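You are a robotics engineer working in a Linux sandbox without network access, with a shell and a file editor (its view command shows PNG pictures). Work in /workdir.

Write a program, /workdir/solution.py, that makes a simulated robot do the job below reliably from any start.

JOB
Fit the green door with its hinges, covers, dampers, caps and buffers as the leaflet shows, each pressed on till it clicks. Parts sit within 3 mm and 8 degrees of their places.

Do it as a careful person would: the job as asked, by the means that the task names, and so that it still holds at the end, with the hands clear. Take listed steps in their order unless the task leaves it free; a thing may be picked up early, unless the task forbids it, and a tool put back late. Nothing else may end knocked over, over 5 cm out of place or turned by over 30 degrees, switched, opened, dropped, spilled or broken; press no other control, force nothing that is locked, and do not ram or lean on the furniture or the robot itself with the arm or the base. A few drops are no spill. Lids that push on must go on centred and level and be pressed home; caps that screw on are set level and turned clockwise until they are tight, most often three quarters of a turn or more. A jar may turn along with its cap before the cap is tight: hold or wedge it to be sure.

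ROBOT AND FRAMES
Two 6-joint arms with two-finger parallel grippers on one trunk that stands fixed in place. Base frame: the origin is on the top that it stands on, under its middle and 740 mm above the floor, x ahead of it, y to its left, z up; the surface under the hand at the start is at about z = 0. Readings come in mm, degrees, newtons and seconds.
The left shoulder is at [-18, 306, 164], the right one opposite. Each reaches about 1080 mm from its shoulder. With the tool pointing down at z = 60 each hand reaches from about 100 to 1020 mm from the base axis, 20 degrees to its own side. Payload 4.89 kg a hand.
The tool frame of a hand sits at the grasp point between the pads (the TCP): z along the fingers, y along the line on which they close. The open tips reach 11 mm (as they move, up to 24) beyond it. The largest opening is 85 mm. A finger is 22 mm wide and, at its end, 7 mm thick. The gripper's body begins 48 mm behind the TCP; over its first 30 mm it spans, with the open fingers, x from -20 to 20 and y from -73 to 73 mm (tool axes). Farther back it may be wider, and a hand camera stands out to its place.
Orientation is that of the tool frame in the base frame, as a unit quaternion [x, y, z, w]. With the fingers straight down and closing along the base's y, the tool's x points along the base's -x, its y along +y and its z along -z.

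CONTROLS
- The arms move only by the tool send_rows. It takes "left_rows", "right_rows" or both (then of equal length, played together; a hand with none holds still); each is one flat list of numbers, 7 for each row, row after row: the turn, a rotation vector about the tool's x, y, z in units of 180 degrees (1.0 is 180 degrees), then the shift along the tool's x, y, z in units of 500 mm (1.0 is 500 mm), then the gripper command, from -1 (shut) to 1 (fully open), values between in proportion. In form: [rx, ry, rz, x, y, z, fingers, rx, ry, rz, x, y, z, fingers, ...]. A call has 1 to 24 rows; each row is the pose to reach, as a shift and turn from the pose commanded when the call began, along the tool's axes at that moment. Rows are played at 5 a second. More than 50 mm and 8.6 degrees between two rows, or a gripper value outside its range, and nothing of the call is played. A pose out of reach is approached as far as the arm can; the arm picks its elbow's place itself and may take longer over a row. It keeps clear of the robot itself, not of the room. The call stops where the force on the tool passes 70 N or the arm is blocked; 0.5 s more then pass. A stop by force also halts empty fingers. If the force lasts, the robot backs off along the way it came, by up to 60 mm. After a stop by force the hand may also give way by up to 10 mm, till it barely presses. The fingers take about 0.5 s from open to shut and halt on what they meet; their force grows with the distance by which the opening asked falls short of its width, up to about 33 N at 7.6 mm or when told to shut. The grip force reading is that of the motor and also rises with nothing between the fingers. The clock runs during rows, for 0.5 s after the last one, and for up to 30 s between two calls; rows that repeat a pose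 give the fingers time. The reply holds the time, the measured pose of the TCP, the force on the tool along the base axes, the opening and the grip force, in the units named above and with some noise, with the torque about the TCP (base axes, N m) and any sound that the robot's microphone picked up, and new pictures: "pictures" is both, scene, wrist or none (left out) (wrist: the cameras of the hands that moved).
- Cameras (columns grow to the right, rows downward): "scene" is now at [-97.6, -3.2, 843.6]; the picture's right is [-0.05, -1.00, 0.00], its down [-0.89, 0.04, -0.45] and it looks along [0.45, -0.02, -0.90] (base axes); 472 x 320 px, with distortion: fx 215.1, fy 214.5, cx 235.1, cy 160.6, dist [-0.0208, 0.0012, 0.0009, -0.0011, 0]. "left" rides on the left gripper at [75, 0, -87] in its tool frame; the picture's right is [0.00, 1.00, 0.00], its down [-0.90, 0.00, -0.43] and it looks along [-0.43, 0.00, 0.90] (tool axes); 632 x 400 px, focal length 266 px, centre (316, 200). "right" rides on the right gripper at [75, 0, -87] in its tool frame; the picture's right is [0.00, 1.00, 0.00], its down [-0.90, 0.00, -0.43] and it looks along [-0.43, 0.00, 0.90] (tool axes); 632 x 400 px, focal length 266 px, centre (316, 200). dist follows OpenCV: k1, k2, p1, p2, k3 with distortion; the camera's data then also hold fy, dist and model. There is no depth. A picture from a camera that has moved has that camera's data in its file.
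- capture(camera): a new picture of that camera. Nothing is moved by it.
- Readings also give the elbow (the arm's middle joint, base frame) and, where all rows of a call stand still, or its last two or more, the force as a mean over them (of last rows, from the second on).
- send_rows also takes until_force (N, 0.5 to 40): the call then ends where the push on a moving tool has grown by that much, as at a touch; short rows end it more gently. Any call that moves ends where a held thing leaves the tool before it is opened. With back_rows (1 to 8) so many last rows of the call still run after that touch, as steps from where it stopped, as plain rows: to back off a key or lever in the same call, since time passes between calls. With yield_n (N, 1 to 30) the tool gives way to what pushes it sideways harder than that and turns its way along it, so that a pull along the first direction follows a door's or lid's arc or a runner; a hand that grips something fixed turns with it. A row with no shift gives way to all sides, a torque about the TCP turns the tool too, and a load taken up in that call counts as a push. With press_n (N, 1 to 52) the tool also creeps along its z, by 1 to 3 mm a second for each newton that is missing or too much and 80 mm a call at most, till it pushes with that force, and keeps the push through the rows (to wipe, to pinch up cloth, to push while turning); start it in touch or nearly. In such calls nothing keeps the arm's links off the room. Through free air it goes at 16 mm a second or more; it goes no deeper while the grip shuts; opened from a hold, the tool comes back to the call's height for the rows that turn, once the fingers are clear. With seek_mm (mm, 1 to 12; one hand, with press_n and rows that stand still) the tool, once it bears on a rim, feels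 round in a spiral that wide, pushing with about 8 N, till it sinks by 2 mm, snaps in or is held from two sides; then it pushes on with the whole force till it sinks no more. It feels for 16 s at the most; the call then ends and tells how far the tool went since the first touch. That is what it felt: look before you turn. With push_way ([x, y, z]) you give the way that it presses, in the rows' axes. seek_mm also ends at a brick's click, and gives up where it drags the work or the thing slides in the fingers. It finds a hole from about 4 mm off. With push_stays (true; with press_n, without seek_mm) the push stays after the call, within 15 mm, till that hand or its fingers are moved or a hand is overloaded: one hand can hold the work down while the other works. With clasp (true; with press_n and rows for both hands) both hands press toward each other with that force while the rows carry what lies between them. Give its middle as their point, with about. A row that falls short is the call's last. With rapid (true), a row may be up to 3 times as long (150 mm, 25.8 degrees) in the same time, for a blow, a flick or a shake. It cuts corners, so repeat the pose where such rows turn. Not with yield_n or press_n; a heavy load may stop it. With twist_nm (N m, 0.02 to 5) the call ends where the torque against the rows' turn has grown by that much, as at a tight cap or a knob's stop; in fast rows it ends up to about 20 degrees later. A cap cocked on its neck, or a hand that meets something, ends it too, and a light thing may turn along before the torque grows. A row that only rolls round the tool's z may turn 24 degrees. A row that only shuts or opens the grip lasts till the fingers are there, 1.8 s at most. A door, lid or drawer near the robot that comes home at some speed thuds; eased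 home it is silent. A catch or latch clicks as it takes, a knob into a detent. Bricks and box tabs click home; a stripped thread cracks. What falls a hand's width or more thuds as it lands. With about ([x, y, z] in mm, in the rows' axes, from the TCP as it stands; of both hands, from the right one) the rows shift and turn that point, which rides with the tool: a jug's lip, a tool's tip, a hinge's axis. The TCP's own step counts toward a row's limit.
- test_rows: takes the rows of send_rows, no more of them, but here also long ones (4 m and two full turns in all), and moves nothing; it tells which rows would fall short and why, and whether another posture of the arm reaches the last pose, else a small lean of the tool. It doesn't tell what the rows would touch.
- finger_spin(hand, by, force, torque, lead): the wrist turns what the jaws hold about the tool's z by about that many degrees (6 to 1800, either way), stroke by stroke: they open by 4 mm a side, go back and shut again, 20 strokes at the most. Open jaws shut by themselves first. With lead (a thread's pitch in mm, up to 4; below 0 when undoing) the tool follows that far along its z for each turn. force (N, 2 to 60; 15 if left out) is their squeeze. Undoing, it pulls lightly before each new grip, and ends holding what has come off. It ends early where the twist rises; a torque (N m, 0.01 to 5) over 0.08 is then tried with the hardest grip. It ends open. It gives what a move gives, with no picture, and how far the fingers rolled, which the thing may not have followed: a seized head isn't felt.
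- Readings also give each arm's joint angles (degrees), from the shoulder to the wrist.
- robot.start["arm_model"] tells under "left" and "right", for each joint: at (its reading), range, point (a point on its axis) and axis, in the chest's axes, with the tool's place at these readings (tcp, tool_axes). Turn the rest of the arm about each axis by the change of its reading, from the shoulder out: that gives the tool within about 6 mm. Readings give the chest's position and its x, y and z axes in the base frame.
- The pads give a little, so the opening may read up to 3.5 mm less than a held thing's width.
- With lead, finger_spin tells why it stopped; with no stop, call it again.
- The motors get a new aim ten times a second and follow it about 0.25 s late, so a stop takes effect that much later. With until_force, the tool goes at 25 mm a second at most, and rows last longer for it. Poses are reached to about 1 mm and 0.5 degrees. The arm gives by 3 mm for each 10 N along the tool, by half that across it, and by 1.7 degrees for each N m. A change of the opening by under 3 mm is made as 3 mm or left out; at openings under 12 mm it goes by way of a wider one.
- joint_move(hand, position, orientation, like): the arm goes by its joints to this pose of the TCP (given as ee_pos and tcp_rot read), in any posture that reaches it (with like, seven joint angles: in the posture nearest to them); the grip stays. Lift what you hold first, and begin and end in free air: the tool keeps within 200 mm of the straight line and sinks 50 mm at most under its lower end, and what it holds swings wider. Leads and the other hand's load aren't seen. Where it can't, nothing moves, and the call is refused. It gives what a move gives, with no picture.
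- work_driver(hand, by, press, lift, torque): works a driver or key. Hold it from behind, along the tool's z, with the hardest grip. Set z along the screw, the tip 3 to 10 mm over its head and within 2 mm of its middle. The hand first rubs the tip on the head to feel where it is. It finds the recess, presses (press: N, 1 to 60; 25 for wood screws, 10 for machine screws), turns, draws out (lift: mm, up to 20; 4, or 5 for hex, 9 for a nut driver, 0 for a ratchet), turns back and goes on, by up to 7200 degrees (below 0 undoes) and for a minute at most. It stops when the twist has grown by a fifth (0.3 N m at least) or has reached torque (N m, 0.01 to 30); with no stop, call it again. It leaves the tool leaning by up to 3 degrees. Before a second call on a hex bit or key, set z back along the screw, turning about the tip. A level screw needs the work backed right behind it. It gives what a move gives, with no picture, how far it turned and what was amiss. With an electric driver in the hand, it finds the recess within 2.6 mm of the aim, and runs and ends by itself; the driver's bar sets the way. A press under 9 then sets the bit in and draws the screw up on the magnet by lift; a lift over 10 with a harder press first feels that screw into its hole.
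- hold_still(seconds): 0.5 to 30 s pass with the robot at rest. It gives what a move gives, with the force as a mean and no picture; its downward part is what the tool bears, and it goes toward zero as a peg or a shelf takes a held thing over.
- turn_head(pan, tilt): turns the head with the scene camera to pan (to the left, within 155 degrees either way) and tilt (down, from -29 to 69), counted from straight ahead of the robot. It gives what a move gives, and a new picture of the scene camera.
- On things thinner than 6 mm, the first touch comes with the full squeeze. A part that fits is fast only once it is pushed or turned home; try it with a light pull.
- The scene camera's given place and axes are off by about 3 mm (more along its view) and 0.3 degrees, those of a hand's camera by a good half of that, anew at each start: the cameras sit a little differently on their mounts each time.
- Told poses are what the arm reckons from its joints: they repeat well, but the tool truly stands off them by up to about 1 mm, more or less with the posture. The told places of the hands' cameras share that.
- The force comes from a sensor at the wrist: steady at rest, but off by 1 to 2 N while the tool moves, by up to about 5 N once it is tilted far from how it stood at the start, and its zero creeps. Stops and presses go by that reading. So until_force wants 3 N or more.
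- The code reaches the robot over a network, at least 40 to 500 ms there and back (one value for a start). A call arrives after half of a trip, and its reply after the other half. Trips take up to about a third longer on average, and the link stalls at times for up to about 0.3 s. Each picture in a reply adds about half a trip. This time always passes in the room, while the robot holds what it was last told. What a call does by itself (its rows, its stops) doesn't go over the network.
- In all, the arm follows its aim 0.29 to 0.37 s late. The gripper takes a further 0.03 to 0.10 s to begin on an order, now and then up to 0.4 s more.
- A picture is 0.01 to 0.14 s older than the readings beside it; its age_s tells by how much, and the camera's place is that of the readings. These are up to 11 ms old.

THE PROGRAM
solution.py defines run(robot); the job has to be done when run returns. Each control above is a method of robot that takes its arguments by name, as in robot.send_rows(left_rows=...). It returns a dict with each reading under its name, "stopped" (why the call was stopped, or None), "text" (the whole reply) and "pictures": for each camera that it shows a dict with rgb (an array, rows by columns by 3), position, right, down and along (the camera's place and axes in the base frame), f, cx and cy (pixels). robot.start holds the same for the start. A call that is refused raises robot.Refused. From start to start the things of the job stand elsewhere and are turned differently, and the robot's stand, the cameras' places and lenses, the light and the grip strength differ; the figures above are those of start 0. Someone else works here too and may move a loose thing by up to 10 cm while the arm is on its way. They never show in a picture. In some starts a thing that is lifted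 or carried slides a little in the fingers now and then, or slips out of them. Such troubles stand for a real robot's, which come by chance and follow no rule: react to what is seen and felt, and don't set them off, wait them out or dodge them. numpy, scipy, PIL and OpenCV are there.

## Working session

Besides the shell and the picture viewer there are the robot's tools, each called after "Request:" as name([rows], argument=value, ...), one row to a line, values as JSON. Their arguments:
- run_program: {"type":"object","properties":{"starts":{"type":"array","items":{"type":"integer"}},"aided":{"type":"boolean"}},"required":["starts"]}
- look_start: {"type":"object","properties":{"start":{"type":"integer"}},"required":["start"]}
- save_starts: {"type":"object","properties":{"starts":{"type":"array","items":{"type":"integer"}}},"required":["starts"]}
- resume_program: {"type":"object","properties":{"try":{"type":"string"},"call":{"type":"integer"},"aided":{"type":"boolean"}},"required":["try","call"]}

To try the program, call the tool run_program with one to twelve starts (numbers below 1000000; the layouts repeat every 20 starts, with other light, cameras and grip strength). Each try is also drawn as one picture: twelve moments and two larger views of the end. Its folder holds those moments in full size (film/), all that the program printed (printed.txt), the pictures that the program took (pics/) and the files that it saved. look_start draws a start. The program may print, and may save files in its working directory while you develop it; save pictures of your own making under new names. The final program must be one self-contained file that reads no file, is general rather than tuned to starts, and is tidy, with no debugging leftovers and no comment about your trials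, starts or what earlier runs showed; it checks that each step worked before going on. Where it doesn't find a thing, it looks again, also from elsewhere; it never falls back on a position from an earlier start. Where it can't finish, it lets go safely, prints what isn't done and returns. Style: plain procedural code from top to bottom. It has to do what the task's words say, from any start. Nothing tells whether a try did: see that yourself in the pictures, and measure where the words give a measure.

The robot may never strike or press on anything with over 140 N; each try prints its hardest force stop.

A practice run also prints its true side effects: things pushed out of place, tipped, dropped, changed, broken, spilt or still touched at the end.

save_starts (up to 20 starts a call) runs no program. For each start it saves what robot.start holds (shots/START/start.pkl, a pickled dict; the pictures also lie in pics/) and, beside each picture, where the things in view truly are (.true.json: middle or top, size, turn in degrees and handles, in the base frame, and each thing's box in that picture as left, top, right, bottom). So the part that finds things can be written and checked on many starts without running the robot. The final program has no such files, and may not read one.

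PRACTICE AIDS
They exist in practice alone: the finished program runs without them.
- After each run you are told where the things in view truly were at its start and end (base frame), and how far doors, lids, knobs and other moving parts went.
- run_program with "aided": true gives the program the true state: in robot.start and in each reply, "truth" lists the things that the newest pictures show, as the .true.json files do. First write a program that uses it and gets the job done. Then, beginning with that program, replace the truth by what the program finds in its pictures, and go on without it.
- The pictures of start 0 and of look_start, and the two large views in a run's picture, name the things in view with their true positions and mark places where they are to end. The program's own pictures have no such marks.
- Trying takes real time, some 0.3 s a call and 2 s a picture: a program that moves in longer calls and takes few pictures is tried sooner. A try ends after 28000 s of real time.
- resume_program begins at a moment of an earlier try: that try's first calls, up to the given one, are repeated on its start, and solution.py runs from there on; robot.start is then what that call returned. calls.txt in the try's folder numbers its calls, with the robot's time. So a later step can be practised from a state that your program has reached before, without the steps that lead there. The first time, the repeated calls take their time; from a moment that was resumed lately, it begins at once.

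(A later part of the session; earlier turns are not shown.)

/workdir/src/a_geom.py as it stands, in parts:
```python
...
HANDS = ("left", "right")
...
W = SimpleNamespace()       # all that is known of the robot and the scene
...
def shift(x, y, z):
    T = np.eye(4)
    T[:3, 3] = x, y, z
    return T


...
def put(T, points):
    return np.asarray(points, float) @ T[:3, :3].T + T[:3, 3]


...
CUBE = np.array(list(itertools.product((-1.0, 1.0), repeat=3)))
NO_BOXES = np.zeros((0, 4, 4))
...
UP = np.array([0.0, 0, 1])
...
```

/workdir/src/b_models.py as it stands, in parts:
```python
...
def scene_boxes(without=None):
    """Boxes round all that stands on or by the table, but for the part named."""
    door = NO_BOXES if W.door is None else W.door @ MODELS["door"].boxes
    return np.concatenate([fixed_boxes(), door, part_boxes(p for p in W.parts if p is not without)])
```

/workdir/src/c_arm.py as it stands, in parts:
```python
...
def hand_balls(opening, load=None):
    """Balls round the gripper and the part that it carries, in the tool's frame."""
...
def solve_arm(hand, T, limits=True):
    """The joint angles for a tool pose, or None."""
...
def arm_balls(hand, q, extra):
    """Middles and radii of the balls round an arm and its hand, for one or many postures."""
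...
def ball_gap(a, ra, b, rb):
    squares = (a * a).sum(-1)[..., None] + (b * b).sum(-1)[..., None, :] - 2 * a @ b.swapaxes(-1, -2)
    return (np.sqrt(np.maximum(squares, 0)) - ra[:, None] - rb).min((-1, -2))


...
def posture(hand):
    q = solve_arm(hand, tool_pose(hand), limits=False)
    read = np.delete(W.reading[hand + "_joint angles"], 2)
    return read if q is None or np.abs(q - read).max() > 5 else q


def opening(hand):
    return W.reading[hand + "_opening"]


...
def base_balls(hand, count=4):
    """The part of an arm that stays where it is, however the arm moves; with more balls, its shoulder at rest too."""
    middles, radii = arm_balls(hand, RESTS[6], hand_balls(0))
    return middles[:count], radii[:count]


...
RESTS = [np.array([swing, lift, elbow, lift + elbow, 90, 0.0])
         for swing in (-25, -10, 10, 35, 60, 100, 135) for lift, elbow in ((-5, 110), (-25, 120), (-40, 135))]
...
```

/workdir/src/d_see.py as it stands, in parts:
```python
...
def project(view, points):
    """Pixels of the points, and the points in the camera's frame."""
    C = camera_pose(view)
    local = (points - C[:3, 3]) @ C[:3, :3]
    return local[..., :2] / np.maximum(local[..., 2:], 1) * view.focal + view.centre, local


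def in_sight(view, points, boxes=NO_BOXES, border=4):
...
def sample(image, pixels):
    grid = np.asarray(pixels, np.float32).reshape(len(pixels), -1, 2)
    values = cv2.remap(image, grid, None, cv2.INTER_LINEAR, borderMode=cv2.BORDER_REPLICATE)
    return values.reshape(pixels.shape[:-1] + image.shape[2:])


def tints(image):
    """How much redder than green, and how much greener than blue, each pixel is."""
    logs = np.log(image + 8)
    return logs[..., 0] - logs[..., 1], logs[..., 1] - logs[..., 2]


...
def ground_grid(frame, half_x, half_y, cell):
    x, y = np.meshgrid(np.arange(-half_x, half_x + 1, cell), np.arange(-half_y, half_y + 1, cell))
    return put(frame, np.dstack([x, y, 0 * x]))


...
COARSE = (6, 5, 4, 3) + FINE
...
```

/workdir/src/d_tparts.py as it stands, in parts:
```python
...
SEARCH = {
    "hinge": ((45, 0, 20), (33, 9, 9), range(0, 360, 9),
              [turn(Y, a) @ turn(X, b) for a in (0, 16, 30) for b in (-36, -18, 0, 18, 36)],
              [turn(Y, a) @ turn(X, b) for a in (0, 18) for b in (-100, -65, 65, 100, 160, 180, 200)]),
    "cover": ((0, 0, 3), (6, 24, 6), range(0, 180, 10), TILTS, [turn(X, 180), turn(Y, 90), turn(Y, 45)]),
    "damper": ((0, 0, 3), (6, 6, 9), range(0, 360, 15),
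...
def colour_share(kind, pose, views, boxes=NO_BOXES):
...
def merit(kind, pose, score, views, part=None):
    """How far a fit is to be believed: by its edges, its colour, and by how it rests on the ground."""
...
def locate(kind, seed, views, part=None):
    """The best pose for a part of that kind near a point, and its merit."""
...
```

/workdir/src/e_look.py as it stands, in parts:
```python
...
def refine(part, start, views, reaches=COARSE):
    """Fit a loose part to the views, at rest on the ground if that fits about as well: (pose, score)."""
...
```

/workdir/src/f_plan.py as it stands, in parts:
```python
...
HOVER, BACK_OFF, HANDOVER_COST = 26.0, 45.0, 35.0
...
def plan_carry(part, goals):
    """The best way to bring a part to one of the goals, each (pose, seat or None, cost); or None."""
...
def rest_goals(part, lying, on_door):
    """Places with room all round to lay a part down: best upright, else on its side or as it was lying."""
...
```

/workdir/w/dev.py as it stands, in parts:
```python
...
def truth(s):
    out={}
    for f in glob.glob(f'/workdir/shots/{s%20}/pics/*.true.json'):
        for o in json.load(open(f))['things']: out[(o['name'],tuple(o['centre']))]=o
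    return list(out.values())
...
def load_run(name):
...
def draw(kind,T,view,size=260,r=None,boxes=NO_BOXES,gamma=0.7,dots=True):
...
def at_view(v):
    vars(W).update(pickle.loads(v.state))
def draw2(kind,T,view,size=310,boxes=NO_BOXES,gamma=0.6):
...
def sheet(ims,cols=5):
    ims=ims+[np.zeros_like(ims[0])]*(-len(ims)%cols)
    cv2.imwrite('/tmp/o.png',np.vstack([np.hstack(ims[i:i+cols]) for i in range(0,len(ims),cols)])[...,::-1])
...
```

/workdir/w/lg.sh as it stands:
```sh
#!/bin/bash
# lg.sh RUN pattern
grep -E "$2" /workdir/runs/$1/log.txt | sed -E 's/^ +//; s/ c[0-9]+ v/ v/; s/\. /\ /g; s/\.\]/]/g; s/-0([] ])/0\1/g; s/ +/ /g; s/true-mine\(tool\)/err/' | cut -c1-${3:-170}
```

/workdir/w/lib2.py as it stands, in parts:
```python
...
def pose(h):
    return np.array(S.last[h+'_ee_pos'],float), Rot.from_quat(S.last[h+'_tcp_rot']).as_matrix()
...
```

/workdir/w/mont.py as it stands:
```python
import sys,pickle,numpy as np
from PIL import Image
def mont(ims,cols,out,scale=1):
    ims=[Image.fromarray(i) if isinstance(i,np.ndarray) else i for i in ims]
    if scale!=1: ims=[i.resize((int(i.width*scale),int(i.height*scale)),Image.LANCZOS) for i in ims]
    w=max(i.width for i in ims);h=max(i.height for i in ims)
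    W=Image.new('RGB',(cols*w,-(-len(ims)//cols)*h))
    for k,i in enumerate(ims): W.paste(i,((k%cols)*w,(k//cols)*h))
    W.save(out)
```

Request:
run_program(starts=[2,3,12,16], aided=true)

```text
start 2: the program ran to its end; ended at 571 s after 231 calls; force stops 0; side effects: none; picture: runs/016_start2/film.png
truly, at the start (base frame, mm): green cupboard door middle [314.0, 52.0, 25.0], turned 94.0 degrees; cup hinge middle [193.0, 417.0, 16.0], turned 145.0 degrees; cup hinge middle [279.0, -210.0, 22.0], turned 101.0 degrees; cup cover middle [331.0, 477.0, 12.0], turned -63.0 degrees; cup cover middle [348.0, -303.0, 12.0], turned -59.0 degrees; hinge damper middle [484.0, 473.0, 20.0], turned -117.0 degrees; hinge damper middle [504.0, -246.0, 20.0], turned 125.0 degrees; arm cap middle [266.0, 293.0, 15.0], turned -90.0 degrees; arm cap middle [473.0, -316.0, 13.0], turned -24.0 degrees; door buffer middle [382.0, 432.0, 16.0], turned -165.0 degrees; door buffer middle [504.0, -79.0, 16.0], turned 114.0 degrees; leaflet middle [559.0, -750.0, 133.0], turned -90.0 degrees; pad plate middle [395.0, -625.0, 5.0], turned -90.0 degrees; hinge parts board middle [365.0, 90.0, 13.0], turned -90.0 degrees; leaflet middle [625.0, 90.0, 133.0], turned -90.0 degrees; spares block middle [225.0, -575.0, 8.0], turned -90.0 degrees
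truly, at the end (base frame, mm): green cupboard door middle [314.0, 52.0, 25.0], turned 94.0 degrees; cup hinge middle [193.0, 417.0, 16.0], turned 146.0 degrees; cup hinge middle [202.0, 160.0, 41.0], turned 93.0 degrees; cup cover middle [331.0, 477.0, 12.0], turned -63.0 degrees; arm cap middle [266.0, 293.0, 15.0], turned -90.0 degrees; door buffer middle [382.0, 432.0, 16.0], turned -165.0 degrees; hinge parts board middle [365.0, 90.0, 13.0], turned -90.0 degrees
Setback: the left arm can't get out of the way.
Setback: the left arm can't get out of the way.
Setback: the fingers met something on the way to the hinge.
Setback: the fingers met something on the way to the hinge.
Setback: the left arm can't get out of the way.
Setback: the left arm can't get out of the way.
Setback: the left arm can't get out of the way.
Setback: the fingers met something on the way to the hinge.
Setback: the fingers met something on the way to the hinge.
Not fitted: hinge, cover, cover, damper, damper, cap, cap, buffer, buffer.
dev: sim 571.1 real 825 cpu 88 views 68

start 3: the program ran to its end; ended at 886 s after 501 calls; force stops 0; side effects: none; picture: runs/016_start3/film.png
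truly, at the start (base frame, mm): green cupboard door middle [330.0, 90.0, 25.0], turned -90.0 degrees; cup hinge middle [530.0, 430.0, 19.0], turned -87.0 degrees; cup hinge middle [350.0, -301.0, 15.0], turned 18.0 degrees; cup cover middle [273.0, 478.0, 13.0], turned 26.0 degrees; cup cover middle [212.0, -149.0, 11.0], turned 55.0 degrees; hinge damper middle [317.0, 354.0, 20.0], turned 89.0 degrees; hinge damper middle [301.0, -179.0, 20.0], turned -134.0 degrees; arm cap middle [341.0, 443.0, 15.0], turned 113.0 degrees; arm cap middle [261.0, -249.0, 15.0], turned -7.0 degrees; door buffer middle [418.0, -170.0, 19.0], turned 136.0 degrees; leaflet middle [625.0, 90.0, 133.0], turned -90.0 degrees; leaflet middle [559.0, -750.0, 133.0], turned -90.0 degrees; hinge parts board middle [365.0, 90.0, 13.0], turned -90.0 degrees; pad plate middle [395.0, -625.0, 5.0], turned -90.0 degrees; spares block middle [225.0, -575.0, 8.0], turned -90.0 degrees; new rubber mount middle [203.0, -595.0, 28.0], turned -90.0 degrees
truly, at the end (base frame, mm): green cupboard door middle [332.0, 89.0, 25.0], turned -90.0 degrees; cup hinge middle [437.0, -26.0, 41.0], turned -91.0 degrees; cup cover middle [396.0, -26.0, 39.0], turned 89.0 degrees; hinge damper middle [433.0, -26.0, 58.0], turned -90.0 degrees; arm cap middle [471.0, -27.0, 53.0], turned -90.0 degrees; door buffer middle [259.0, 247.0, 34.0], turned -24.0 degrees; hinge parts board middle [366.0, 90.0, 13.0], turned -90.0 degrees; leaflet middle [625.0, 90.0, 133.0], turned -90.0 degrees
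Setback: the fingers did not shut rightly on the buffer.
Setback: the fingers can't get at a buffer.
Setback: the fingers can't get at a buffer.
Setback: the fingers can't get at a buffer.
Setback: the fingers can't get at a buffer.
Setback: the fingers can't get at a buffer.
Setback: the fingers can't get at a buffer.
Setback: the fingers can't get at a buffer.
Setback: the fingers can't get at a buffer.
Not fitted: buffer.
dev: sim 885.8 real 1575 cpu 100 views 113

start 12: the program ran to its end; ended at 1516 s after 832 calls; force stops 0; side effects: none; picture: runs/016_start12/film.png
truly, at the start (base frame, mm): green cupboard door middle [414.0, 38.0, 25.0], turned -91.0 degrees; cup hinge middle [494.0, 370.0, 22.0], turned 169.0 degrees; cup hinge middle [520.0, -285.0, 19.0], turned -129.0 degrees; cup cover middle [229.0, 306.0, 13.0], turned -113.0 degrees; cup cover middle [368.0, -366.0, 10.0], turned -90.0 degrees; hinge damper middle [316.0, 269.0, 20.0], turned 163.0 degrees; hinge damper middle [313.0, -235.0, 20.0], turned -4.0 degrees; arm cap middle [356.0, 412.0, 15.0], turned 138.0 degrees; arm cap middle [231.0, -300.0, 15.0], turned 139.0 degrees; door buffer middle [282.0, -164.0, 16.0], turned -48.0 degrees; hinge parts board middle [365.0, 40.0, 13.0], turned -90.0 degrees; leaflet middle [625.0, 40.0, 133.0], turned -90.0 degrees; pad plate middle [395.0, -675.0, 5.0], turned -90.0 degrees; leaflet middle [559.0, -800.0, 133.0], turned -90.0 degrees; spares block middle [225.0, -625.0, 8.0], turned -90.0 degrees
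truly, at the end (base frame, mm): green cupboard door middle [368.0, 35.0, 25.0], turned -89.0 degrees; cup hinge middle [470.0, 152.0, 41.0], turned -89.0 degrees; cup hinge middle [475.0, -78.0, 41.0], turned -89.0 degrees; cup cover middle [434.0, -79.0, 39.0], turned -88.0 degrees; cup cover middle [429.0, 151.0, 39.0], turned 91.0 degrees; hinge damper middle [466.0, 152.0, 58.0], turned -89.0 degrees; hinge damper middle [471.0, -78.0, 58.0], turned -89.0 degrees; arm cap middle [504.0, 153.0, 53.0], turned 91.0 degrees; arm cap middle [509.0, -77.0, 53.0], turned -89.0 degrees; door buffer middle [292.0, 191.0, 34.0], turned 153.0 degrees; leaflet middle [625.0, 40.0, 133.0], turned -90.0 degrees; hinge parts board middle [367.0, 40.0, 13.0], turned -90.0 degrees
Setback: the hinge is not seen to lie on its seat.
Setback: the right arm can't reach [265. 421.  77.].
Setback: the right arm can't reach [266. 420.  78.].
Setback: the right arm can't reach [266. 421.  79.].
Setback: the buffer does not sit at its place.
Setback: the left arm did not get where it was sent: it fell short.
Setback: the buffer has not clicked.
Setback: the buffer does not sit at its place.
Setback: the buffer has not clicked.
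Setback: the door is not where it was.
All parts are fitted.
dev: sim 1515.5 real 2533 cpu 126 views 171

start 16: the program ran to its end; ended at 1573 s after 829 calls; force stops 0; side effects: none; picture: runs/016_start16/film.png
truly, at the start (base frame, mm): green cupboard door middle [326.0, 183.0, 22.0], turned 7.0 degrees; cup hinge middle [531.0, 479.0, 17.0], turned -21.0 degrees; cup hinge middle [255.0, -253.0, 22.0], turned -73.0 degrees; cup cover middle [295.0, -158.0, 13.0], turned 172.0 degrees; hinge damper middle [224.0, 334.0, 20.0], turned 10.0 degrees; hinge damper middle [494.0, -199.0, 20.0], turned -58.0 degrees; arm cap middle [213.0, -97.0, 10.0], turned -23.0 degrees; door buffer middle [505.0, 3.0, 16.0], turned 28.0 degrees; leaflet middle [625.0, 90.0, 133.0], turned -90.0 degrees; hinge parts board middle [365.0, 90.0, 13.0], turned -90.0 degrees; cracked rubber mount middle [293.0, -555.0, 28.0], turned -90.0 degrees; cracked rubber mount middle [248.0, -555.0, 28.0], turned -90.0 degrees; new rubber mount middle [293.0, -595.0, 28.0], turned -90.0 degrees
truly, at the end (base frame, mm): green cupboard door middle [331.0, 186.0, 22.0], turned 6.0 degrees; cup hinge middle [434.0, 301.0, 43.0], turned 6.0 degrees; cup hinge middle [206.0, 278.0, 43.0], turned 6.0 degrees; cup cover middle [439.0, 261.0, 39.0], turned 6.0 degrees; cup cover middle [210.0, 237.0, 39.0], turned -174.0 degrees; hinge damper middle [435.0, 297.0, 60.0], turned 6.0 degrees; hinge damper middle [206.0, 273.0, 60.0], turned 6.0 degrees; arm cap middle [431.0, 334.0, 57.0], turned 6.0 degrees; arm cap middle [202.0, 310.0, 57.0], turned -174.0 degrees; door buffer middle [496.0, 129.0, 29.0], turned 177.0 degrees; leaflet middle [625.0, 90.0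, 133.0], turned -90.0 degrees; hinge parts board middle [369.0, 94.0, 13.0], turned -90.0 degrees
Setback: a buffer is not where it was thought to be.
Setback: a buffer is not where it was thought to be.
Setback: a buffer is not where it was thought to be.
Setback: a buffer is not where it was thought to be.
Setback: a buffer can't be found.
All parts are fitted.
dev: sim 1572.7 real 2664 cpu 129 views 210
```

```bash
cd /workdir; w/lg.sh 016_start2 "." 200 | sed -n 12,36p; echo; w/lg.sh 016_start3 "." 200 | sed -n '/== buffer/,$p' | head -34
```

```text
[122 v25] track_door 0.87 d[0.2 -0.6 0][0 0 0]
[130 v25] come_down r short 3.3
[135 v26] hold_door None
[142 v26] come_down r short 3.1
[148 v26] press 1.2->-0.2 f[-2 -6 20] clicks 1
[152 v27] confirm hinge DONE clicked True
== hinge c86 t152 setbacks 0
[160 v29] inspect hinge l [209.7 444.4 19.2][-115.9 15.9 29.7] moved 0.8 m0.73
[160 v29] plan_carry hinge to seat NONE cpu 0
[160 v29] plan_carry hinge ASIDE c160 r w20/40 t10 at [39 10 27] room 0 -> r w20/32 t42 at [39 10 27] room 0 [378 87] cpu 3
[178 v31] inspect hinge r [209.7 445.2 20.1][-115.8 15.9 29.6] moved 1.1 m0.73
Setback: the left arm can't get out of the way.
== hinge c97 t178 setbacks 2
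[202 v33] inspect hinge l [209.9 444.1 19.7][-115.8 16 29.7] moved 1.2 m0.72
[202 v33] plan_carry hinge to seat NONE cpu 0
[202 v33] plan_carry hinge ASIDE c170 r w20/40 t19 at [46 13 30] room 0 -> r w20/32 t40 at [46 13 30] room 0 [377 103] cpu 3
[226 v35] inspect hinge r [209.6 445.2 19.7][-115.9 15.8 29.5] moved 1.2 m0.76
Setback: the left arm can't get out of the way.
== hinge c110 t226 setbacks 4
[243 v37] inspect hinge l [209.9 444.3 19.9][-115.8 15.9 29.5] moved 1.0 m0.70
[243 v37] plan_carry hinge to seat NONE cpu 0
[243 v37] plan_carry hinge ASIDE c197 r w20/32 t26 at [35 13 25] room 3 -> r w20/27 t59 at [35 13 25] room 2 [365 68] cpu 3
[266 v39] inspect hinge r [209.7 445.2 20][-115.8 15.9 29.8] moved 1.0 m0.72
[276 v40] come_down r short 5.4
Setback: the fingers met something on the way to the hinge.

== buffer c391 t661 setbacks 0
[672 v83] inspect buffer l [266.8 317.1 15.8][164.9 90 -180] moved 1.7 m0.65
[672 v83] plan_carry buffer to seat c68 r w8/28 t0 at [-20 0 -14] room 0 -> l w14/26 t0 at [0 0 24] room 0 lift 3 [260 247] HANDOVER cpu 5
[691 v85] inspect buffer r [265.1 317 15.8][164.9 90 -180] moved 1.6 m0.76
[701 v86] come_down r short 0.7
[703 v86] close_on o7.7 f[0 1 0]
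[711 v87] check_hand 0.62 o7.7 d[2.7 -0.3 -0.1][0 -0.3 0] err [ 0 0 -3]
[725 v88] come_down l short -0.1
[726 v88] close_on o12.8 f[ 2 1 -2]
[737 v89] check_hand 0.30 o13.3 d[-0.7 0 0.5][0 0.3 0] err [-0.6 0 1 ]
[737 v89] track_door 0.77 d[0.2 -0.6 0][0.1 0 0]
[737 v89] hold_door None
[740 v91] check_hand 0.41 o13.3 d[0.1 0 -0.1][0 0.1 0] err [-1.4 0.2 0.9]
[740 v91] track_door 0.70 d[0.3 0.1 0][0 0 0]
[747 v91] come_down l short 5.8
<c436> stopped in row 3 (left hand): it sank and bears again, or is held from two sides; the commanded pose is now the measured one | time_s: 750.7 left_ee_pos: [258.0, 248.2, 59.5] left_tcp_rot: [0.3
[751 v91] feel_in moved [-0.5 0.5 -6.7]
[756 v92] hold_door None
[763 v92] come_down l short 2.9
[768 v92] press 0.9->-0.3 f[-4 2 15] clicks 1
[771 v93] confirm buffer DONE clicked True
== buffer c452 t771 setbacks 0
[776 v95] inspect buffer r [418 -169.4 18.8][-116.4 90 -180] moved 2.2 m0.52
[776 v95] plan_carry buffer to seat NONE cpu 1
[776 v95] plan_carry buffer ASIDE c167 r w13/17 t30 at [-28 0 5] room 33 -> r w13/25 t30 at [-28 0 5] room 0 [ 320 -176] cpu 4
[793 v96] come_down r short -0.1
Setback: the fingers did not shut rightly on the buffer.
== buffer c467 t799 setbacks 2
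[804 v98] inspect buffer r [411.8 -166.3 18.8][-120.3 90 180] moved 7.2 m0.60
[804 v98] plan_carry buffer to seat NONE cpu 1
[804 v98] plan_carry buffer ASIDE NONE cpu 5
Setback: the fingers can't get at a buffer.
== buffer c471 t804 setbacks 4
[814 v100] inspect buffer r [412 -166.2 18.8][-120.4 90 180] moved 0.3 m0.59
```

```bash
cd /workdir; cat > w/y10.py <<'E'
exec(open('/workdir/w/dev.py').read())
views,log=load_run('016_start2')
at_view(views[31]); p=[p for p in W.parts if p.kind=='hinge' and p.seat is None][0]
pl=plan_carry(p,rest_goals(p,p.pose,True)); T=p.pose@pl.pick.grasp@shift(0,0,-BACK_OFF); q=solve_arm('right',T)
print(posture('left').round(),posture('right').round(),q.round(),pl.pick.gape,opening('right'))
extra=np.concatenate([hand_balls(opening('right')),hand_balls(pl.pick.gape)[4:]])
b=arm_balls('right',q,extra); b2=arm_balls('right',q,hand_balls(pl.pick.gape))
rests=np.array(RESTS)
print(ball_gap(*arm_balls('left',rests,hand_balls(85)),*b).round()[::3], ball_gap(*arm_balls('left',rests,hand_balls(85)),*b2).round()[::3], ball_gap(*base_balls('left'),*b))
ims=[]
for n in (39,40):
    at_view(views[n]); p=[p for p in W.parts if p.kind=='hinge' and p.seat is None][0]
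    ims.append(draw2('hinge',p.pose,views[n],380))
views,log=load_run('016_start3')
for n in (96,98):
    at_view(views[n]); p=[p for p in W.parts if p.kind=='buffer' and p.seat is None][0]
    ims.append(draw('buffer',p.pose,views[n],380,r=70))
sheet(ims,4)
E
python3 w/y10.py; sed -n '452,468p' runs/016_start3/calls.txt | cut -c1-200; w/lg.sh 016_start2 "come_down|ASIDE" 120 | tail -14
```

```text
[135.  -5. 110. 105.  90.  30.] [ 63.  61.  35.  80.  70. 140.] [ 69.  52.  56. 109.  80.   2.] 40.39999999999999 0.0
[-37.  -4.  -4. -39. -47.  -4.  -4.] [-37.  -4.  -4. -39. -47.  -4.  -4.] -3.6588699124794175
452 771.4 s capture
453 773.5 s send_rows
454 773.5 s capture
455 776.2 s send_rows
456 776.3 s capture
457 784.6 s send_rows
458 784.7 s capture
459 787.4 s send_rows
460 788.5 s send_rows
461 789.7 s send_rows
462 790.8 s send_rows
463 792.8 s send_rows
464 794.3 s send_rows
465 796.1 s send_rows
466 798.0 s send_rows
467 799.0 s send_rows
468 800.8 s send_rows
[142 v26] come_down r short 3.1
[160 v29] plan_carry hinge ASIDE c160 r w20/40 t10 at [39 10 27] room 0 -> r w20/32 t42 at [39 10 27] room 0 [378 87] cp
[202 v33] plan_carry hinge ASIDE c170 r w20/40 t19 at [46 13 30] room 0 -> r w20/32 t40 at [46 13 30] room 0 [377 103] c
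[243 v37] plan_carry hinge ASIDE c197 r w20/32 t26 at [35 13 25] room 3 -> r w20/27 t59 at [35 13 25] room 2 [365 68] cp
[276 v40] come_down r short 5.4
[299 v42] plan_carry hinge ASIDE c158 r w20/40 t17 at [35 11 28] room 0 -> r w20/32 t48 at [35 11 28] room 0 [376 83] cp
[331 v45] come_down r short 43.6
[355 v47] plan_carry hinge ASIDE c180 r w20/40 t19 at [31 14 32] room 0 -> r w20/32 t40 at [31 14 32] room 0 [377 85] cp
[396 v51] plan_carry hinge ASIDE c203 r w20/40 t33 at [47 9 26] room 0 -> r w20/32 t42 at [47 9 26] room 0 [378 90] cpu 
[436 v55] plan_carry hinge ASIDE c177 r w20/40 t10 at [58 9 26] room 0 -> r w20/32 t42 at [58 9 26] room 0 [378 97] cpu 
[479 v59] plan_carry hinge ASIDE c198 r w20/32 t26 at [35 13 25] room 3 -> r w20/27 t59 at [35 13 25] room 2 [362 67] cp
[510 v62] come_down r short 5.9
[532 v64] plan_carry hinge ASIDE c161 r w20/32 t24 at [45 15 26] room 3 -> r w20/32 t55 at [45 15 26] room 0 [377 85] cp
[569 v67] come_down r short 7.2
```

View /tmp/o.png

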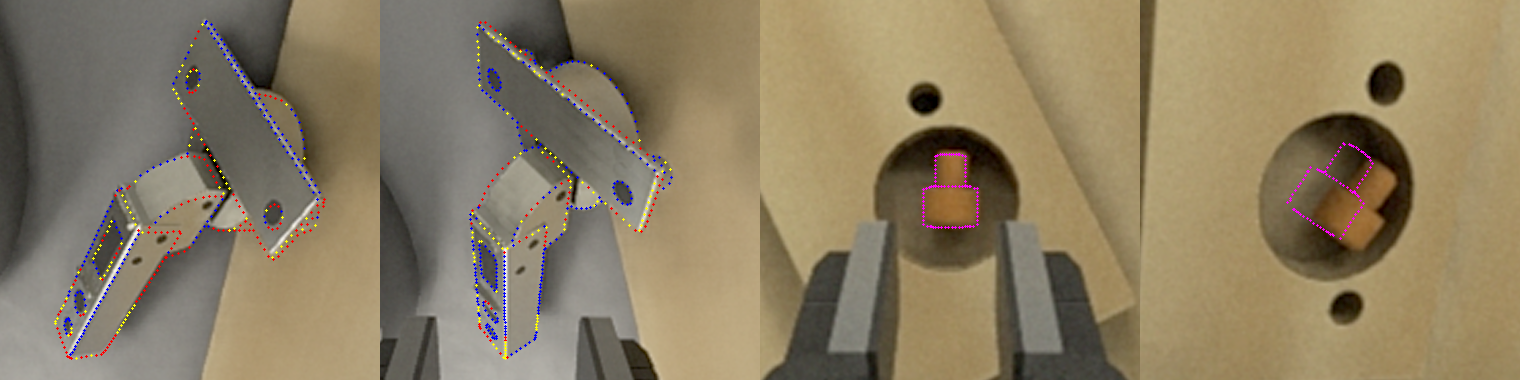

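```bash
cd /workdir; w/lg.sh 016_start12 "shove|search_door|not seen" 170;  w/lg.sh 016_start12 "." 150 | grep -B9 "not seen" | grep -v track_door; w/lg.sh 016_start12 "." 170 | sed -n '/== buffer/,$p' | grep -v "hold_door None\|close_on"| sed -E 's/stopped in row.*left_ee_pos.*//' | head -90
```

```text
[98 v19] shove left [526.2 37.6 37.8][179.9 0 180] moved [-50 0 0] of [-50 0 0]
[123 v26] search_door [370.4 36.9 34.3][-90.3 -0.2 -0.1]
Setback: the hinge is not seen to lie on its seat.
[1480 v165] search_door [367.7 34.2 34.3][-88.8 -0.1 0]
[235 v38] check_hand 0.61 o16.0 d[-0.3 -0.4 -0.3][0 0 0] err [-0.1 0.5 -1.2]
[247 v38] come_down l short 3.8
[249 v38] hold_door (([-119.8, -80.2, -0.3]), ([-3., 3., 15]))
[252 v40] check_hand 0.66 o16.0 d[0.2 0.2 0.3][0 0.1 0] err [-0.7 -0.3 0.2]
[259 v40] come_down r short 11.9
<c152> None | time_s: 277.0 left_ee_pos: [292.7, 156.4, 58.0] left_tcp_rot: [0.816, -0.579, 0.002, 0.0] left_contact_force: [1.0, -1.6, 15.6] left_mea
[277 v40] feel_in moved [ 2.1 -3.3 -9.4]
Setback: the hinge is not seen to lie on its seat.
== buffer c483 t828 setbacks 0
[838 v95] inspect buffer l [238.6 405.6 16.2][24.8 82.4 -180] moved 2.5 m0.72
[838 v95] plan_carry buffer to seat c74 r w8/28 t7 at [-18 0 -20] room 0 -> l w14/26 t0 at [0 0 24] room 0 lift 3 [301 194] HANDOVER cpu 4
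[858 v97] inspect buffer r [237.7 405.9 15.8][28.2 90 180] moved 2.4 m0.61
Setback: the right arm can't reach [265 421 77].
== buffer c493 t858 setbacks 1
[886 v99] inspect buffer l [238.5 406 15.8][24.7 82 -180] moved 2.2 m0.75
[886 v99] plan_carry buffer to seat c73 r w8/28 t7 at [-19 0 -20] room 0 -> l w14/26 t0 at [0 0 24] room 0 lift 3 [301 194] HANDOVER cpu 3
[906 v101] inspect buffer r [237.7 405.8 15.8][27.6 90 180] moved 2.2 m0.61
Setback: the right arm can't reach [266 420 78].
== buffer c504 t906 setbacks 2
[924 v103] inspect buffer l [238.6 406 15.9][24.8 82.8 180] moved 2.1 m0.65
[924 v103] plan_carry buffer to seat c73 r w8/28 t8 at [-20 0 -20] room 0 -> l w14/26 t0 at [0 0 24] room 0 lift 3 [301 194] HANDOVER cpu 3
[952 v105] inspect buffer r [237.7 405.8 15.8][27.7 90 180] moved 2.1 m0.67
Setback: the right arm can't reach [266 421 79].
== buffer c518 t952 setbacks 3
[983 v107] inspect buffer l [238.5 406 15.8][28.2 90 180] moved 0.9 m0.76
[983 v107] plan_carry buffer to seat c78 r w8/28 t0 at [-20 0 -14] room 0 -> l w14/26 t0 at [0 0 24] room 0 lift 3 [301 194] HANDOVER cpu 2
[1005 v109] inspect buffer r [237.6 405.6 15.8][28.7 90 -180] moved 1.1 m0.58
[1027 v110] come_down r short 0.6
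[1035 v111] check_hand 0.63 o7.2 d[1.9 0 -1.6][0 -0.4 0] err [ 0.5 0.2 -2.3]
[1049 v112] come_down l short 0.5
[1059 v113] check_hand 0.38 o13.1 d[-0.1 0.2 0.1][0 0 0] err [-0.7 -0.1 -0.5]
[1059 v113] track_door 0.72 d[0.9 0.4 0][0 0 0]
[1063 v115] check_hand 0.53 o13.1 d[-0.1 0 0][0 0 0] err [-0.4 1.3 0.4]
[1063 v115] track_door 0.74 d[-0.1 -0.1 0][0 0 0]
[1070 v115] come_down l short 4.9
<c567> None | time_s: 1088.5 left_ee_pos: [302.4, 190.1, 59.6] left_tcp_rot: [-0.371, 0.929, -0.002, 0.002] left_contact_force: [2.7, 5.9, 5.8] left_mean force: [-0.5, 1.
[1088 v115] feel_in moved [ 0.8 -3.3 -6.4]
[1102 v116] come_down l short 3.2
[1107 v116] press 1.2->0.0 f[-5 2 15] clicks 1
[1115 v119] inspect buffer l [304.3 190.4 38.6][38.4 -1.3 2.8] moved 6.8 m0.74
[1115 v119] track_door 0.67 d[1.9 -1.1 -0.1][-0.9 0.4 -1.1]
Setback: the buffer does not sit at its place.
== buffer c588 t1115 setbacks 0
[1122 v121] inspect buffer r [283.1 -164.6 15.8][-123.1 90 0] moved 2.6 m0.64
[1122 v121] plan_carry buffer to seat NONE cpu 5
[1122 v121] plan_carry buffer ASIDE c4 r w14/34 t0 at [-20 0 5] room 0 -> r w14/26 t0 at [-20 0 5] room 0 [ 321 -227] cpu 1
[1144 v122] come_down r short 0.2
[1155 v123] check_hand 0.45 o13.1 d[-0.6 0.1 -0.9][0 0 0] err [-0.2 0 0.8]
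[1164 v123] come_down r short 3.3
== buffer c613 t1167 setbacks 1
[1171 v125] inspect buffer r [320.4 -227.4 15.8][-107.3 90 -180] moved 1.0 m0.76
[1171 v125] plan_carry buffer to seat c57 r w8/28 t0 at [-20 0 -15] room 0 -> l w14/26 t1 at [0 0 24] room 0 lift 3 [ 297 -124] HANDOVER cpu 4
[1183 v126] come_down r short -0.4
[1196 v127] check_hand 0.56 o7.2 d[2.5 0.2 -0.6][0 -0.6 0] err [ 1.4 0.5 -3.3]
<c629> SHORT left at [ 70 -2 118 124 129 102] gap 33 goal [ 69 9 117 115 136 109] other [44 34 76 68 85 10]
Setback: the left arm did not get where it was sent: it fell short.
== buffer c629 t1202 setbacks 2
[1202 v128] check_hand 0.69 o7.2 d[0 -0.2 0][0 -0.1 0] err [ 1.4 0.7 -3.4]
[1202 v128] plan_leave None
[1202 v128] plan_leave r w8/20 t1 at [-22 0 -14] room 0
[1206 v129] check_hand 0.64 o7.2 d[-0.1 -0.1 -0.1][0 0 0] err [ 1.4 -0.1 -3.5]
[1214 v129] come_down r short 0.1
== buffer c639 t1218 setbacks 2
[1222 v131] inspect buffer r [318.9 -227.3 15.8][30.1 90 -180] moved 3.3 m0.62
[1222 v131] plan_carry buffer to seat c57 r w8/28 t0 at [-21 0 -15] room 0 -> l w14/26 t1 at [0 0 24] room 0 lift 3 [ 297 -124] HANDOVER cpu 4
[1238 v132] come_down r short -0.2
[1251 v133] check_hand 0.55 o7.2 d[3.6 0.4 -3.3][0 -0.1 0] err [ 3.3 0.3 -4.4]
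[1266 v134] come_down l short 0.7
[1281 v135] check_hand 0.47 o13.1 d[-3.8 0.3 2.6][0 0.3 0] err [-0.7 0.1 -0.4]
[1281 v135] track_door 0.70 d[0.9 3.5 -0.7][0.9 0.3 -1.1]
[1281 v135] plan_leave l w14/26 t2 at [ 4 0 22] room 0 lift 5
[1284 v137] check_hand 0.57 o13.1 d[0.2 0.1 -0.1][0 0.1 0] err [-1.2 1 0 ]
[1284 v137] track_door 0.71 d[0.3 0 0][0 0 0]
[1292 v137] come_down l short 0.2
[1305 v138] come_down l short 2.9
[1312 v138] press 0.9->-0.4 f[-2 4 17] clicks 1
[1314 v139] confirm buffer DONE clicked True
== buffer c696 t1314 setbacks 4
[1321 v141] inspect buffer l [304 190.1 38.9][-162.9 -0.6 -3.7] moved 1.2 m0.78
[1330 v141] come_down l short 0.7
[1342 v141] press -1.3->-4.0 f[-4 0 28] clicks 0
<c716> SHORT left at [ 20 -13 139 124 90 49] gap 22 goal [ 20 -14 138 122 90 50] other [-10 -5 110 105 90 123]
[1350 v144] inspect buffer l [304.5 190.8 38.4][-138.7 4 -5.1] moved 2.3 m0.75
[1350 v144] track_door 0.65 d[-0.8 -0.3 0][-0.2 0 0]
Setback: the buffer has not clicked.
== buffer c722 t1350 setbacks 5
[1356 v146] inspect buffer l [304.5 190.7 38.8][-138.6 3.5 -5.3] moved 0.5 m0.72
[1365 v146] come_down l short 0.8
[1380 v146] press -1.3->-4.0 f[-4 -1 29] clicks 0
<c743> SHORT left at [ 20 -13 139 124 90 79] gap 21 goal [ 19 -14 138 122 90 79] other [-10 -5 110 105 90 123]
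[1387 v149] inspect buffer l [304.6 190.5 38.6][-118.9 6 -4.3] moved 2.3 m0.77
[1387 v149] track_door 0.66 d[0.1 0 0][0.1 0 0]
Setback: the buffer does not sit at its place.
== buffer c749 t1387 setbacks 6
[1393 v151] inspect buffer l [304.5 190.4 38.7][159.7 -2.7 -4.4] moved 1.1 m0.76
[1403 v151] come_down l short 0.3
[1417 v151] press -1.7->-4.0 f[-5 2 33] clicks 0
<c770> SHORT left at [ 19 -13 139 124 90 109] gap 21 goal [ 20 -15 138 122 90 109] other [-10 -5 110 105 90 123]
```

```bash
cd /workdir; cat > w/tr.py <<'E'
# tr.py RUN names views... : truth of things in views against the estimate of the door
exec(open('/workdir/w/dev.py').read())
views,log=load_run(sys.argv[1])
for n in map(int,sys.argv[3:]):
    v=views[n]; at_view(v)
    print(n,int(v.time),'mine',W.door[:3,3].round(1),Rotation.from_matrix(W.door[:3,:3]).as_euler('ZYX',degrees=True).round(1),' '.join(f"{o['name'].split()[-1][:4]}{np.round(o['centre']).astype(int).tolist()}y{o['yaw']:.0f}t{o.get('tilt',0)}z{o['foot_top_z'][1]:.0f}".replace(' ','') for o in v.truth or () if any(k in o['name'] for k in sys.argv[2].split(','))))
E
python3 w/tr.py 016_start12 "cupboard,cup hinge" 26 38 40 41 43; python3 w/tr.py 016_start12 "cupboard,buffer" 113 115 116 119 135 138 139 141 144 151 156 160 165 170;  w/lg.sh 016_start12 "." 140 | tail -22 | grep -v "hold_door\|come_down"; w/lg.sh 016_start16 "take_stock|search_part|buffer.*thought|be found|inspect buffer" 220
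```

```text
26 123 mine [370.6  36.3  34.3] [-90.2  -0.   -0.1] door[370,37,25]y-90t0z34 hing[494,370,22]y169t16z53 hing[520,-285,19]y-129t24z56
38 235 mine [370.8  37.   34.3] [-90.2  -0.2  -0.1] door[371,37,25]y-90t0z34 hing[476,152,41]y-90t0z59 hing[476,-77,86]y-91t0z104
40 251 mine [370.4  37.5  34.3] [-90.2  -0.2  -0.1] door[371,37,24]y-90t0z34 hing[476,152,41]y-90t0z59 hing[476,-78,66]y-90t0z85
41 283 mine [370.4  37.5  34.3] [-90.2  -0.2  -0.1] door[372,36,24]y-90t0z34 hing[478,150,41]y-90t0z59 hing[476,-81,42]y-91t0z60
43 292 mine [370.4  37.5  34.3] [-90.2  -0.2  -0.1] door[372,36,25]y-90t0z34 hing[478,150,41]y-90t0z59 hing[476,-81,42]y-91t0z60
113 1059 mine [373.6  35.3  34.3] [-90.3  -0.2  -0.1] door[374,35,25]y-90t0z34 buff[302,194,83]y38t2z92 buff[283,-164,16]y-48t93z24
115 1062 mine [373.9  34.4  34.3] [-90.3  -0.2  -0.1] door[374,35,25]y-90t0z34 buff[301,194,60]y38t3z70 buff[283,-164,16]y-48t93z24
116 1093 mine [374.   34.6  34.3] [-90.2  -0.2  -0.1] door[375,33,24]y-90t2z40 buff[303,191,40]y36t2z49 buff[283,-164,16]y-48t93z24
119 1115 mine [374.   34.6  34.3] [-90.2  -0.2  -0.1] door[375,33,24]y-90t2z40 buff[304,191,39]y36t2z48 buff[284,-164,16]y-48t93z24
135 1280 mine [372.9  32.7  34.2] [-91.2   0.3  -1.1] door[375,33,24]y-90t2z40 buff[304,191,39]y36t2z48 buff[298,-120,86]y68t1z95
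138 1295 mine [376.3  31.5  33.4] [-90.3   0.6  -2.2] door[375,33,24]y-90t2z40 buff[304,191,39]y36t2z48 buff[302,-125,36]y69t2z45
139 1314 mine [376.3  31.5  33.4] [-90.3   0.6  -2.2] door[375,33,24]y-90t2z40 buff[304,191,39]y36t2z48 buff[302,-125,35]y69t2z44
141 1320 mine [376.3  31.5  33.4] [-90.3   0.6  -2.2] door[375,33,24]y-90t2z40 buff[304,191,39]y36t2z48 buff[302,-125,35]y69t2z44
144 1350 mine [376.3  31.5  33.4] [-90.3   0.6  -2.2] door[376,33,24]y-90t2z40 buff[304,191,39]y36t2z48 buff[302,-125,35]y69t2z44
151 1392 mine [376.   32.2  33.4] [-90.5   0.6  -2.2] door[376,32,24]y-90t2z40 buff[304,191,39]y36t2z48 buff[302,-125,35]y69t2z44
156 1430 mine [376.3  32.1  33.4] [-90.8   0.6  -2.2] door[376,32,24]y-90t2z40 buff[304,191,39]y35t2z48 buff[302,-125,35]y69t2z44
160 1461 mine [376.3  32.1  33.4] [-90.8   0.6  -2.2] door[368,35,25]y-89t0z34 buff[305,190,80]y62t13z92 buff[298,-125,34]y70t0z43
165 1479 mine [367.7  34.   33.9] [-88.9  -0.2   0.1] door[368,35,25]y-89t0z34 buff[517,365,217]y91t12z228 buff[298,-125,34]y70t0z43
170 1513 mine [368.1  33.8  34.3] [-88.9  -0.1   0. ] door[368,35,25]y-89t0z34 buff[292,191,34]y153t0z43 buff[298,-125,34]y70t0z43
[1430 v156] plan_carry buffer to seat c6 l w14/34 t3 at [0 0 27] room 0 -> l w14/26 t2 at [0 0 27] room 0 [305 191] cpu 0
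[1452 v157] close_on o13.6 f[0 1 1]
<c791> heard pop
[1456 v158] check_hand 0.53 o13.6 d[-0.2 0.1 -0.1][0 -0.1 0] err [-1.8 -0.8 1.2]
Setback: the door is not where it was.
== buffer c793 t1456 setbacks 8
[1480 v165] search_door [367.7 34.2 34.3][-88.8 -0.1 0]
[1480 v166] check_hand 0.55 o13.6 d[0.1 0.1 0][0 0 0] err [-0.9 -0.4 0.8]
[1480 v166] plan_leave l w14/26 t0 at [ 0 0 27] room 0
[1483 v167] check_hand 0.47 o13.6 d[0.1 -0.1 0][0 0 0] err [-1.3 -0.1 0.7]
[1483 v167] track_door 0.87 d[0.2 0.5 0][0 0 0]
[1488 v169] check_hand 0.46 o13.6 d[0 -0.2 0][0 0 0] err [-0.4 -0.5 0.4]
[1488 v169] track_door 0.78 d[0.1 -0.1 0][0 0 0]
<c822> stopped in row 3 (left hand): it sank and bears again, or is held from two sides; the commanded pose is now the measured one | time_s
[1502 v169] feel_in moved [-0.2 1.1 -7.2]
[1507 v169] press 2.5->0.8 f[-5 0 17] clicks 1
[1513 v170] confirm buffer DONE clicked True
All parts are fitted.
dev: sim 1515.5 real 2533 cpu 126 views 171
[84 v19] take_stock hin[530 479 16] hin[ 256 -252 20] cov[239 455 12] cov[ 296 -157 12] dam[223 334 19] dam[ 496 -198 18] cap[365 501 10] cap[214 -97 10] buf[298 375 16] buf[505 3 16]
Setback: a buffer is not where it was thought to be.
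[1055 v103] search_part [328.4 472 16.3][147.8 85.3 177.2]
[1063 v105] inspect buffer l [328 471.9 15.8][148.6 90 -180] moved 1.4 m0.67
Setback: a buffer is not where it was thought to be.
[1199 v119] search_part [509 5.1 16.6][106.2 84.1 151.3]
Setback: a buffer is not where it was thought to be.
[1255 v137] search_part [191.9 98 52.5][-2.7 38.8 -10.1]
Setback: a buffer is not where it was thought to be.
Setback: a buffer can't be found.
[1439 v199] search_part [508.2 4.8 15][159.8 81.5 -155.6]
[1448 v201] inspect buffer r [509.2 5.7 14.5][133.9 86.5 180] moved 2.2 m0.70
```

```bash
cd /workdir; w/lg.sh 016_start16 "." 140 | sed -n '/== buffer/,$p' | grep "==\|Setback\|inspect\|search" | tail -14; cat > w/y11.py <<'E'
exec(open('/workdir/w/dev.py').read())
views,log=load_run('016_start16')
ims=[]
for n in map(int,sys.argv[1:]):
    at_view(views[n]); p=[p for p in W.parts if p.kind=='buffer' and p.seat is None][0]
    print(n,p.pose[:3,3],[o['centre'] for o in views[n].truth if 'buffer' in o['name']],len(p.misses))
    vs=views[n-1:n+1]
    pose,score=refine(p,p.pose,vs,(8,6)+COARSE); print(' refine',pose[:3,3],score,merit('buffer',pose,score,vs,p),colour_share('buffer',pose,vs))
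    o,val=locate('buffer',put(p.pose,SEARCH['buffer'][0]),vs,p); print(' locate',None if o is None else o[:3,3],val)
    ims+=[draw('buffer',pose,v,300,r=45) for v in vs]
sheet(ims,4)
E
python3 w/y11.py 115 121
```

```text
[1063 v105] inspect buffer l [328 471.9 15.8][148.6 90 -180] moved 1.4 m0.67
== buffer c584 t1172 setbacks 0
Setback: a buffer is not where it was thought to be.
== buffer c589 t1185 setbacks 1
[1199 v119] search_part [509 5.1 16.6][106.2 84.1 151.3]
Setback: a buffer is not where it was thought to be.
== buffer c602 t1207 setbacks 2
[1255 v137] search_part [191.9 98 52.5][-2.7 38.8 -10.1]
Setback: a buffer is not where it was thought to be.
== buffer c639 t1264 setbacks 3
Setback: a buffer can't be found.
== buffer c699 t1354 setbacks 7
[1439 v199] search_part [508.2 4.8 15][159.8 81.5 -155.6]
[1448 v201] inspect buffer r [509.2 5.7 14.5][133.9 86.5 180] moved 2.2 m0.70
115 [504.95   3.06  15.85] [[181.0, 95.0, 29.0], [508.0, 5.0, 16.0]] 0
 refine [509.07   5.61  15.82] 0.5974493252689342 0.37454463423586326 0.32769954204559326
 locate [508.86   5.46  15.32] 0.4016491143129101
121 [509.02   5.14  16.65] [[181.0, 95.0, 29.0], [508.0, 5.0, 16.0]] 1
 refine [509.62   5.34  15.82] 0.5747827913725192 0.374428285580348 0.3567168116569519
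 locate [509.51   5.74  14.98] 0.4340887981239191
```

View /tmp/o.png

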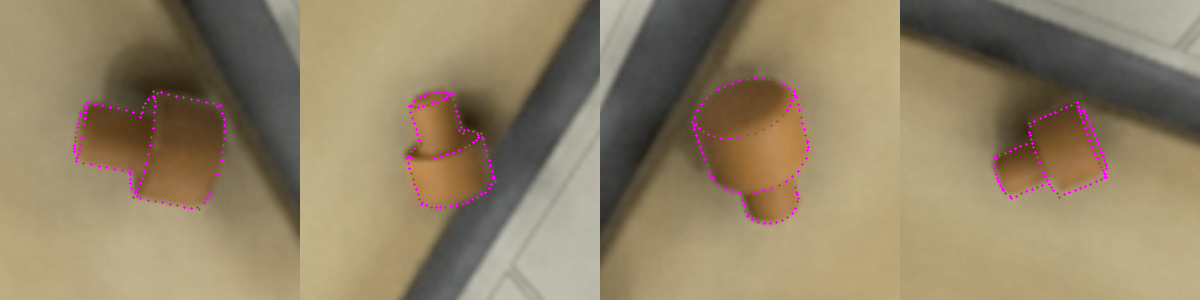

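```bash
cd /workdir; cat > w/y12.py <<'E'
exec(open('/workdir/w/dev.py').read())
for run in sys.argv[1:]:
    views,log=load_run(run)
    fin=dict(vars(W)); out=[]
    if not hasattr(views[0],'state'): continue
    at_view(views[min(21,len(views)-1)])
    tr=[o for o in truth(int(run.split('start')[1]))]
    for cam in HANDS:
        vs=[v for v in views[:12] if v.camera==cam]
        def med(points,boxes,q=50):
            c=np.concatenate([sample(v.image,project(v,points[s])[0]) for v in vs for s in [in_sight(v,points,boxes)] if s.any()] or [np.full((1,3),np.nan)])
            return np.percentile(np.array(tints(c)),q,axis=1).round(2)
        b=ground_grid(W.board@shift(0,0,9),390,140,10).reshape(-1,3); d=ground_grid(W.door,170,85,10).reshape(-1,3)
        t=ground_grid(W.board@shift(0,-230,0),400,50,10).reshape(-1,3)
        bu=np.concatenate([put(p.pose,CUBE*2+(0,0,4)) for p in W.parts if p.kind=='buffer' and p.pose is not None])
        out.append(f"{cam[0]} wood{med(b+UP*0.5,scene_boxes())} door{med(d+UP*.5,NO_BOXES)} table{med(t+UP,scene_boxes())} buf{med(bu,NO_BOXES)}")
    print(run,' | '.join(out).replace('  ',' '))
E
python3 w/y12.py 016_start16 016_start12 016_start3 016_start2 015_start5 015_start7 014_start6 011_start0 011_start1 2>&1 | tail -9
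```

```text
016_start12 l wood[0.16 0.4 ] door[-0.18 0.22] table[0.  0.04] buf[0.46 0.73] | r wood[0.14 0.38] door[-0.24 0.21] table[-0.03 0.01] buf[0.43 0.72]
016_start3 l wood[0.21 0.47] door[-0.15 0.26] table[0.04 0.1 ] buf[0.48 0.8 ] | r wood[0.16 0.45] door[-0.23 0.25] table[-0.01 0.06] buf[0.46 0.86]
016_start2 l wood[0.2 0.44] door[-0.15 0.22] table[0.03 0.06] buf[0.49 0.79] | r wood[0.19 0.45] door[-0.2  0.25] table[0.02 0.06] buf[0.51 0.89]
015_start5 l wood[0.2 0.45] door[-0.18 0.23] table[0.02 0.06] buf[0.48 0.8 ] | r wood[0.21 0.47] door[-0.18 0.27] table[0.04 0.09] buf[0.49 0.75]
015_start7 l wood[0.16 0.41] door[-0.2  0.19] table[-0.01 0.02] buf[0.45 0.73] | r wood[0.15 0.41] door[-0.23 0.21] table[-0.02 0.03] buf[0.44 0.74]
Traceback (most recent call last):
  File "/workdir/w/y12.py", line 15, in <module>
    bu=np.concatenate([put(p.pose,CUBE*2+(0,0,4)) for p in W.parts if p.kind=='buffer' and p.pose is not None])
ValueError: need at least one array to concatenate
```

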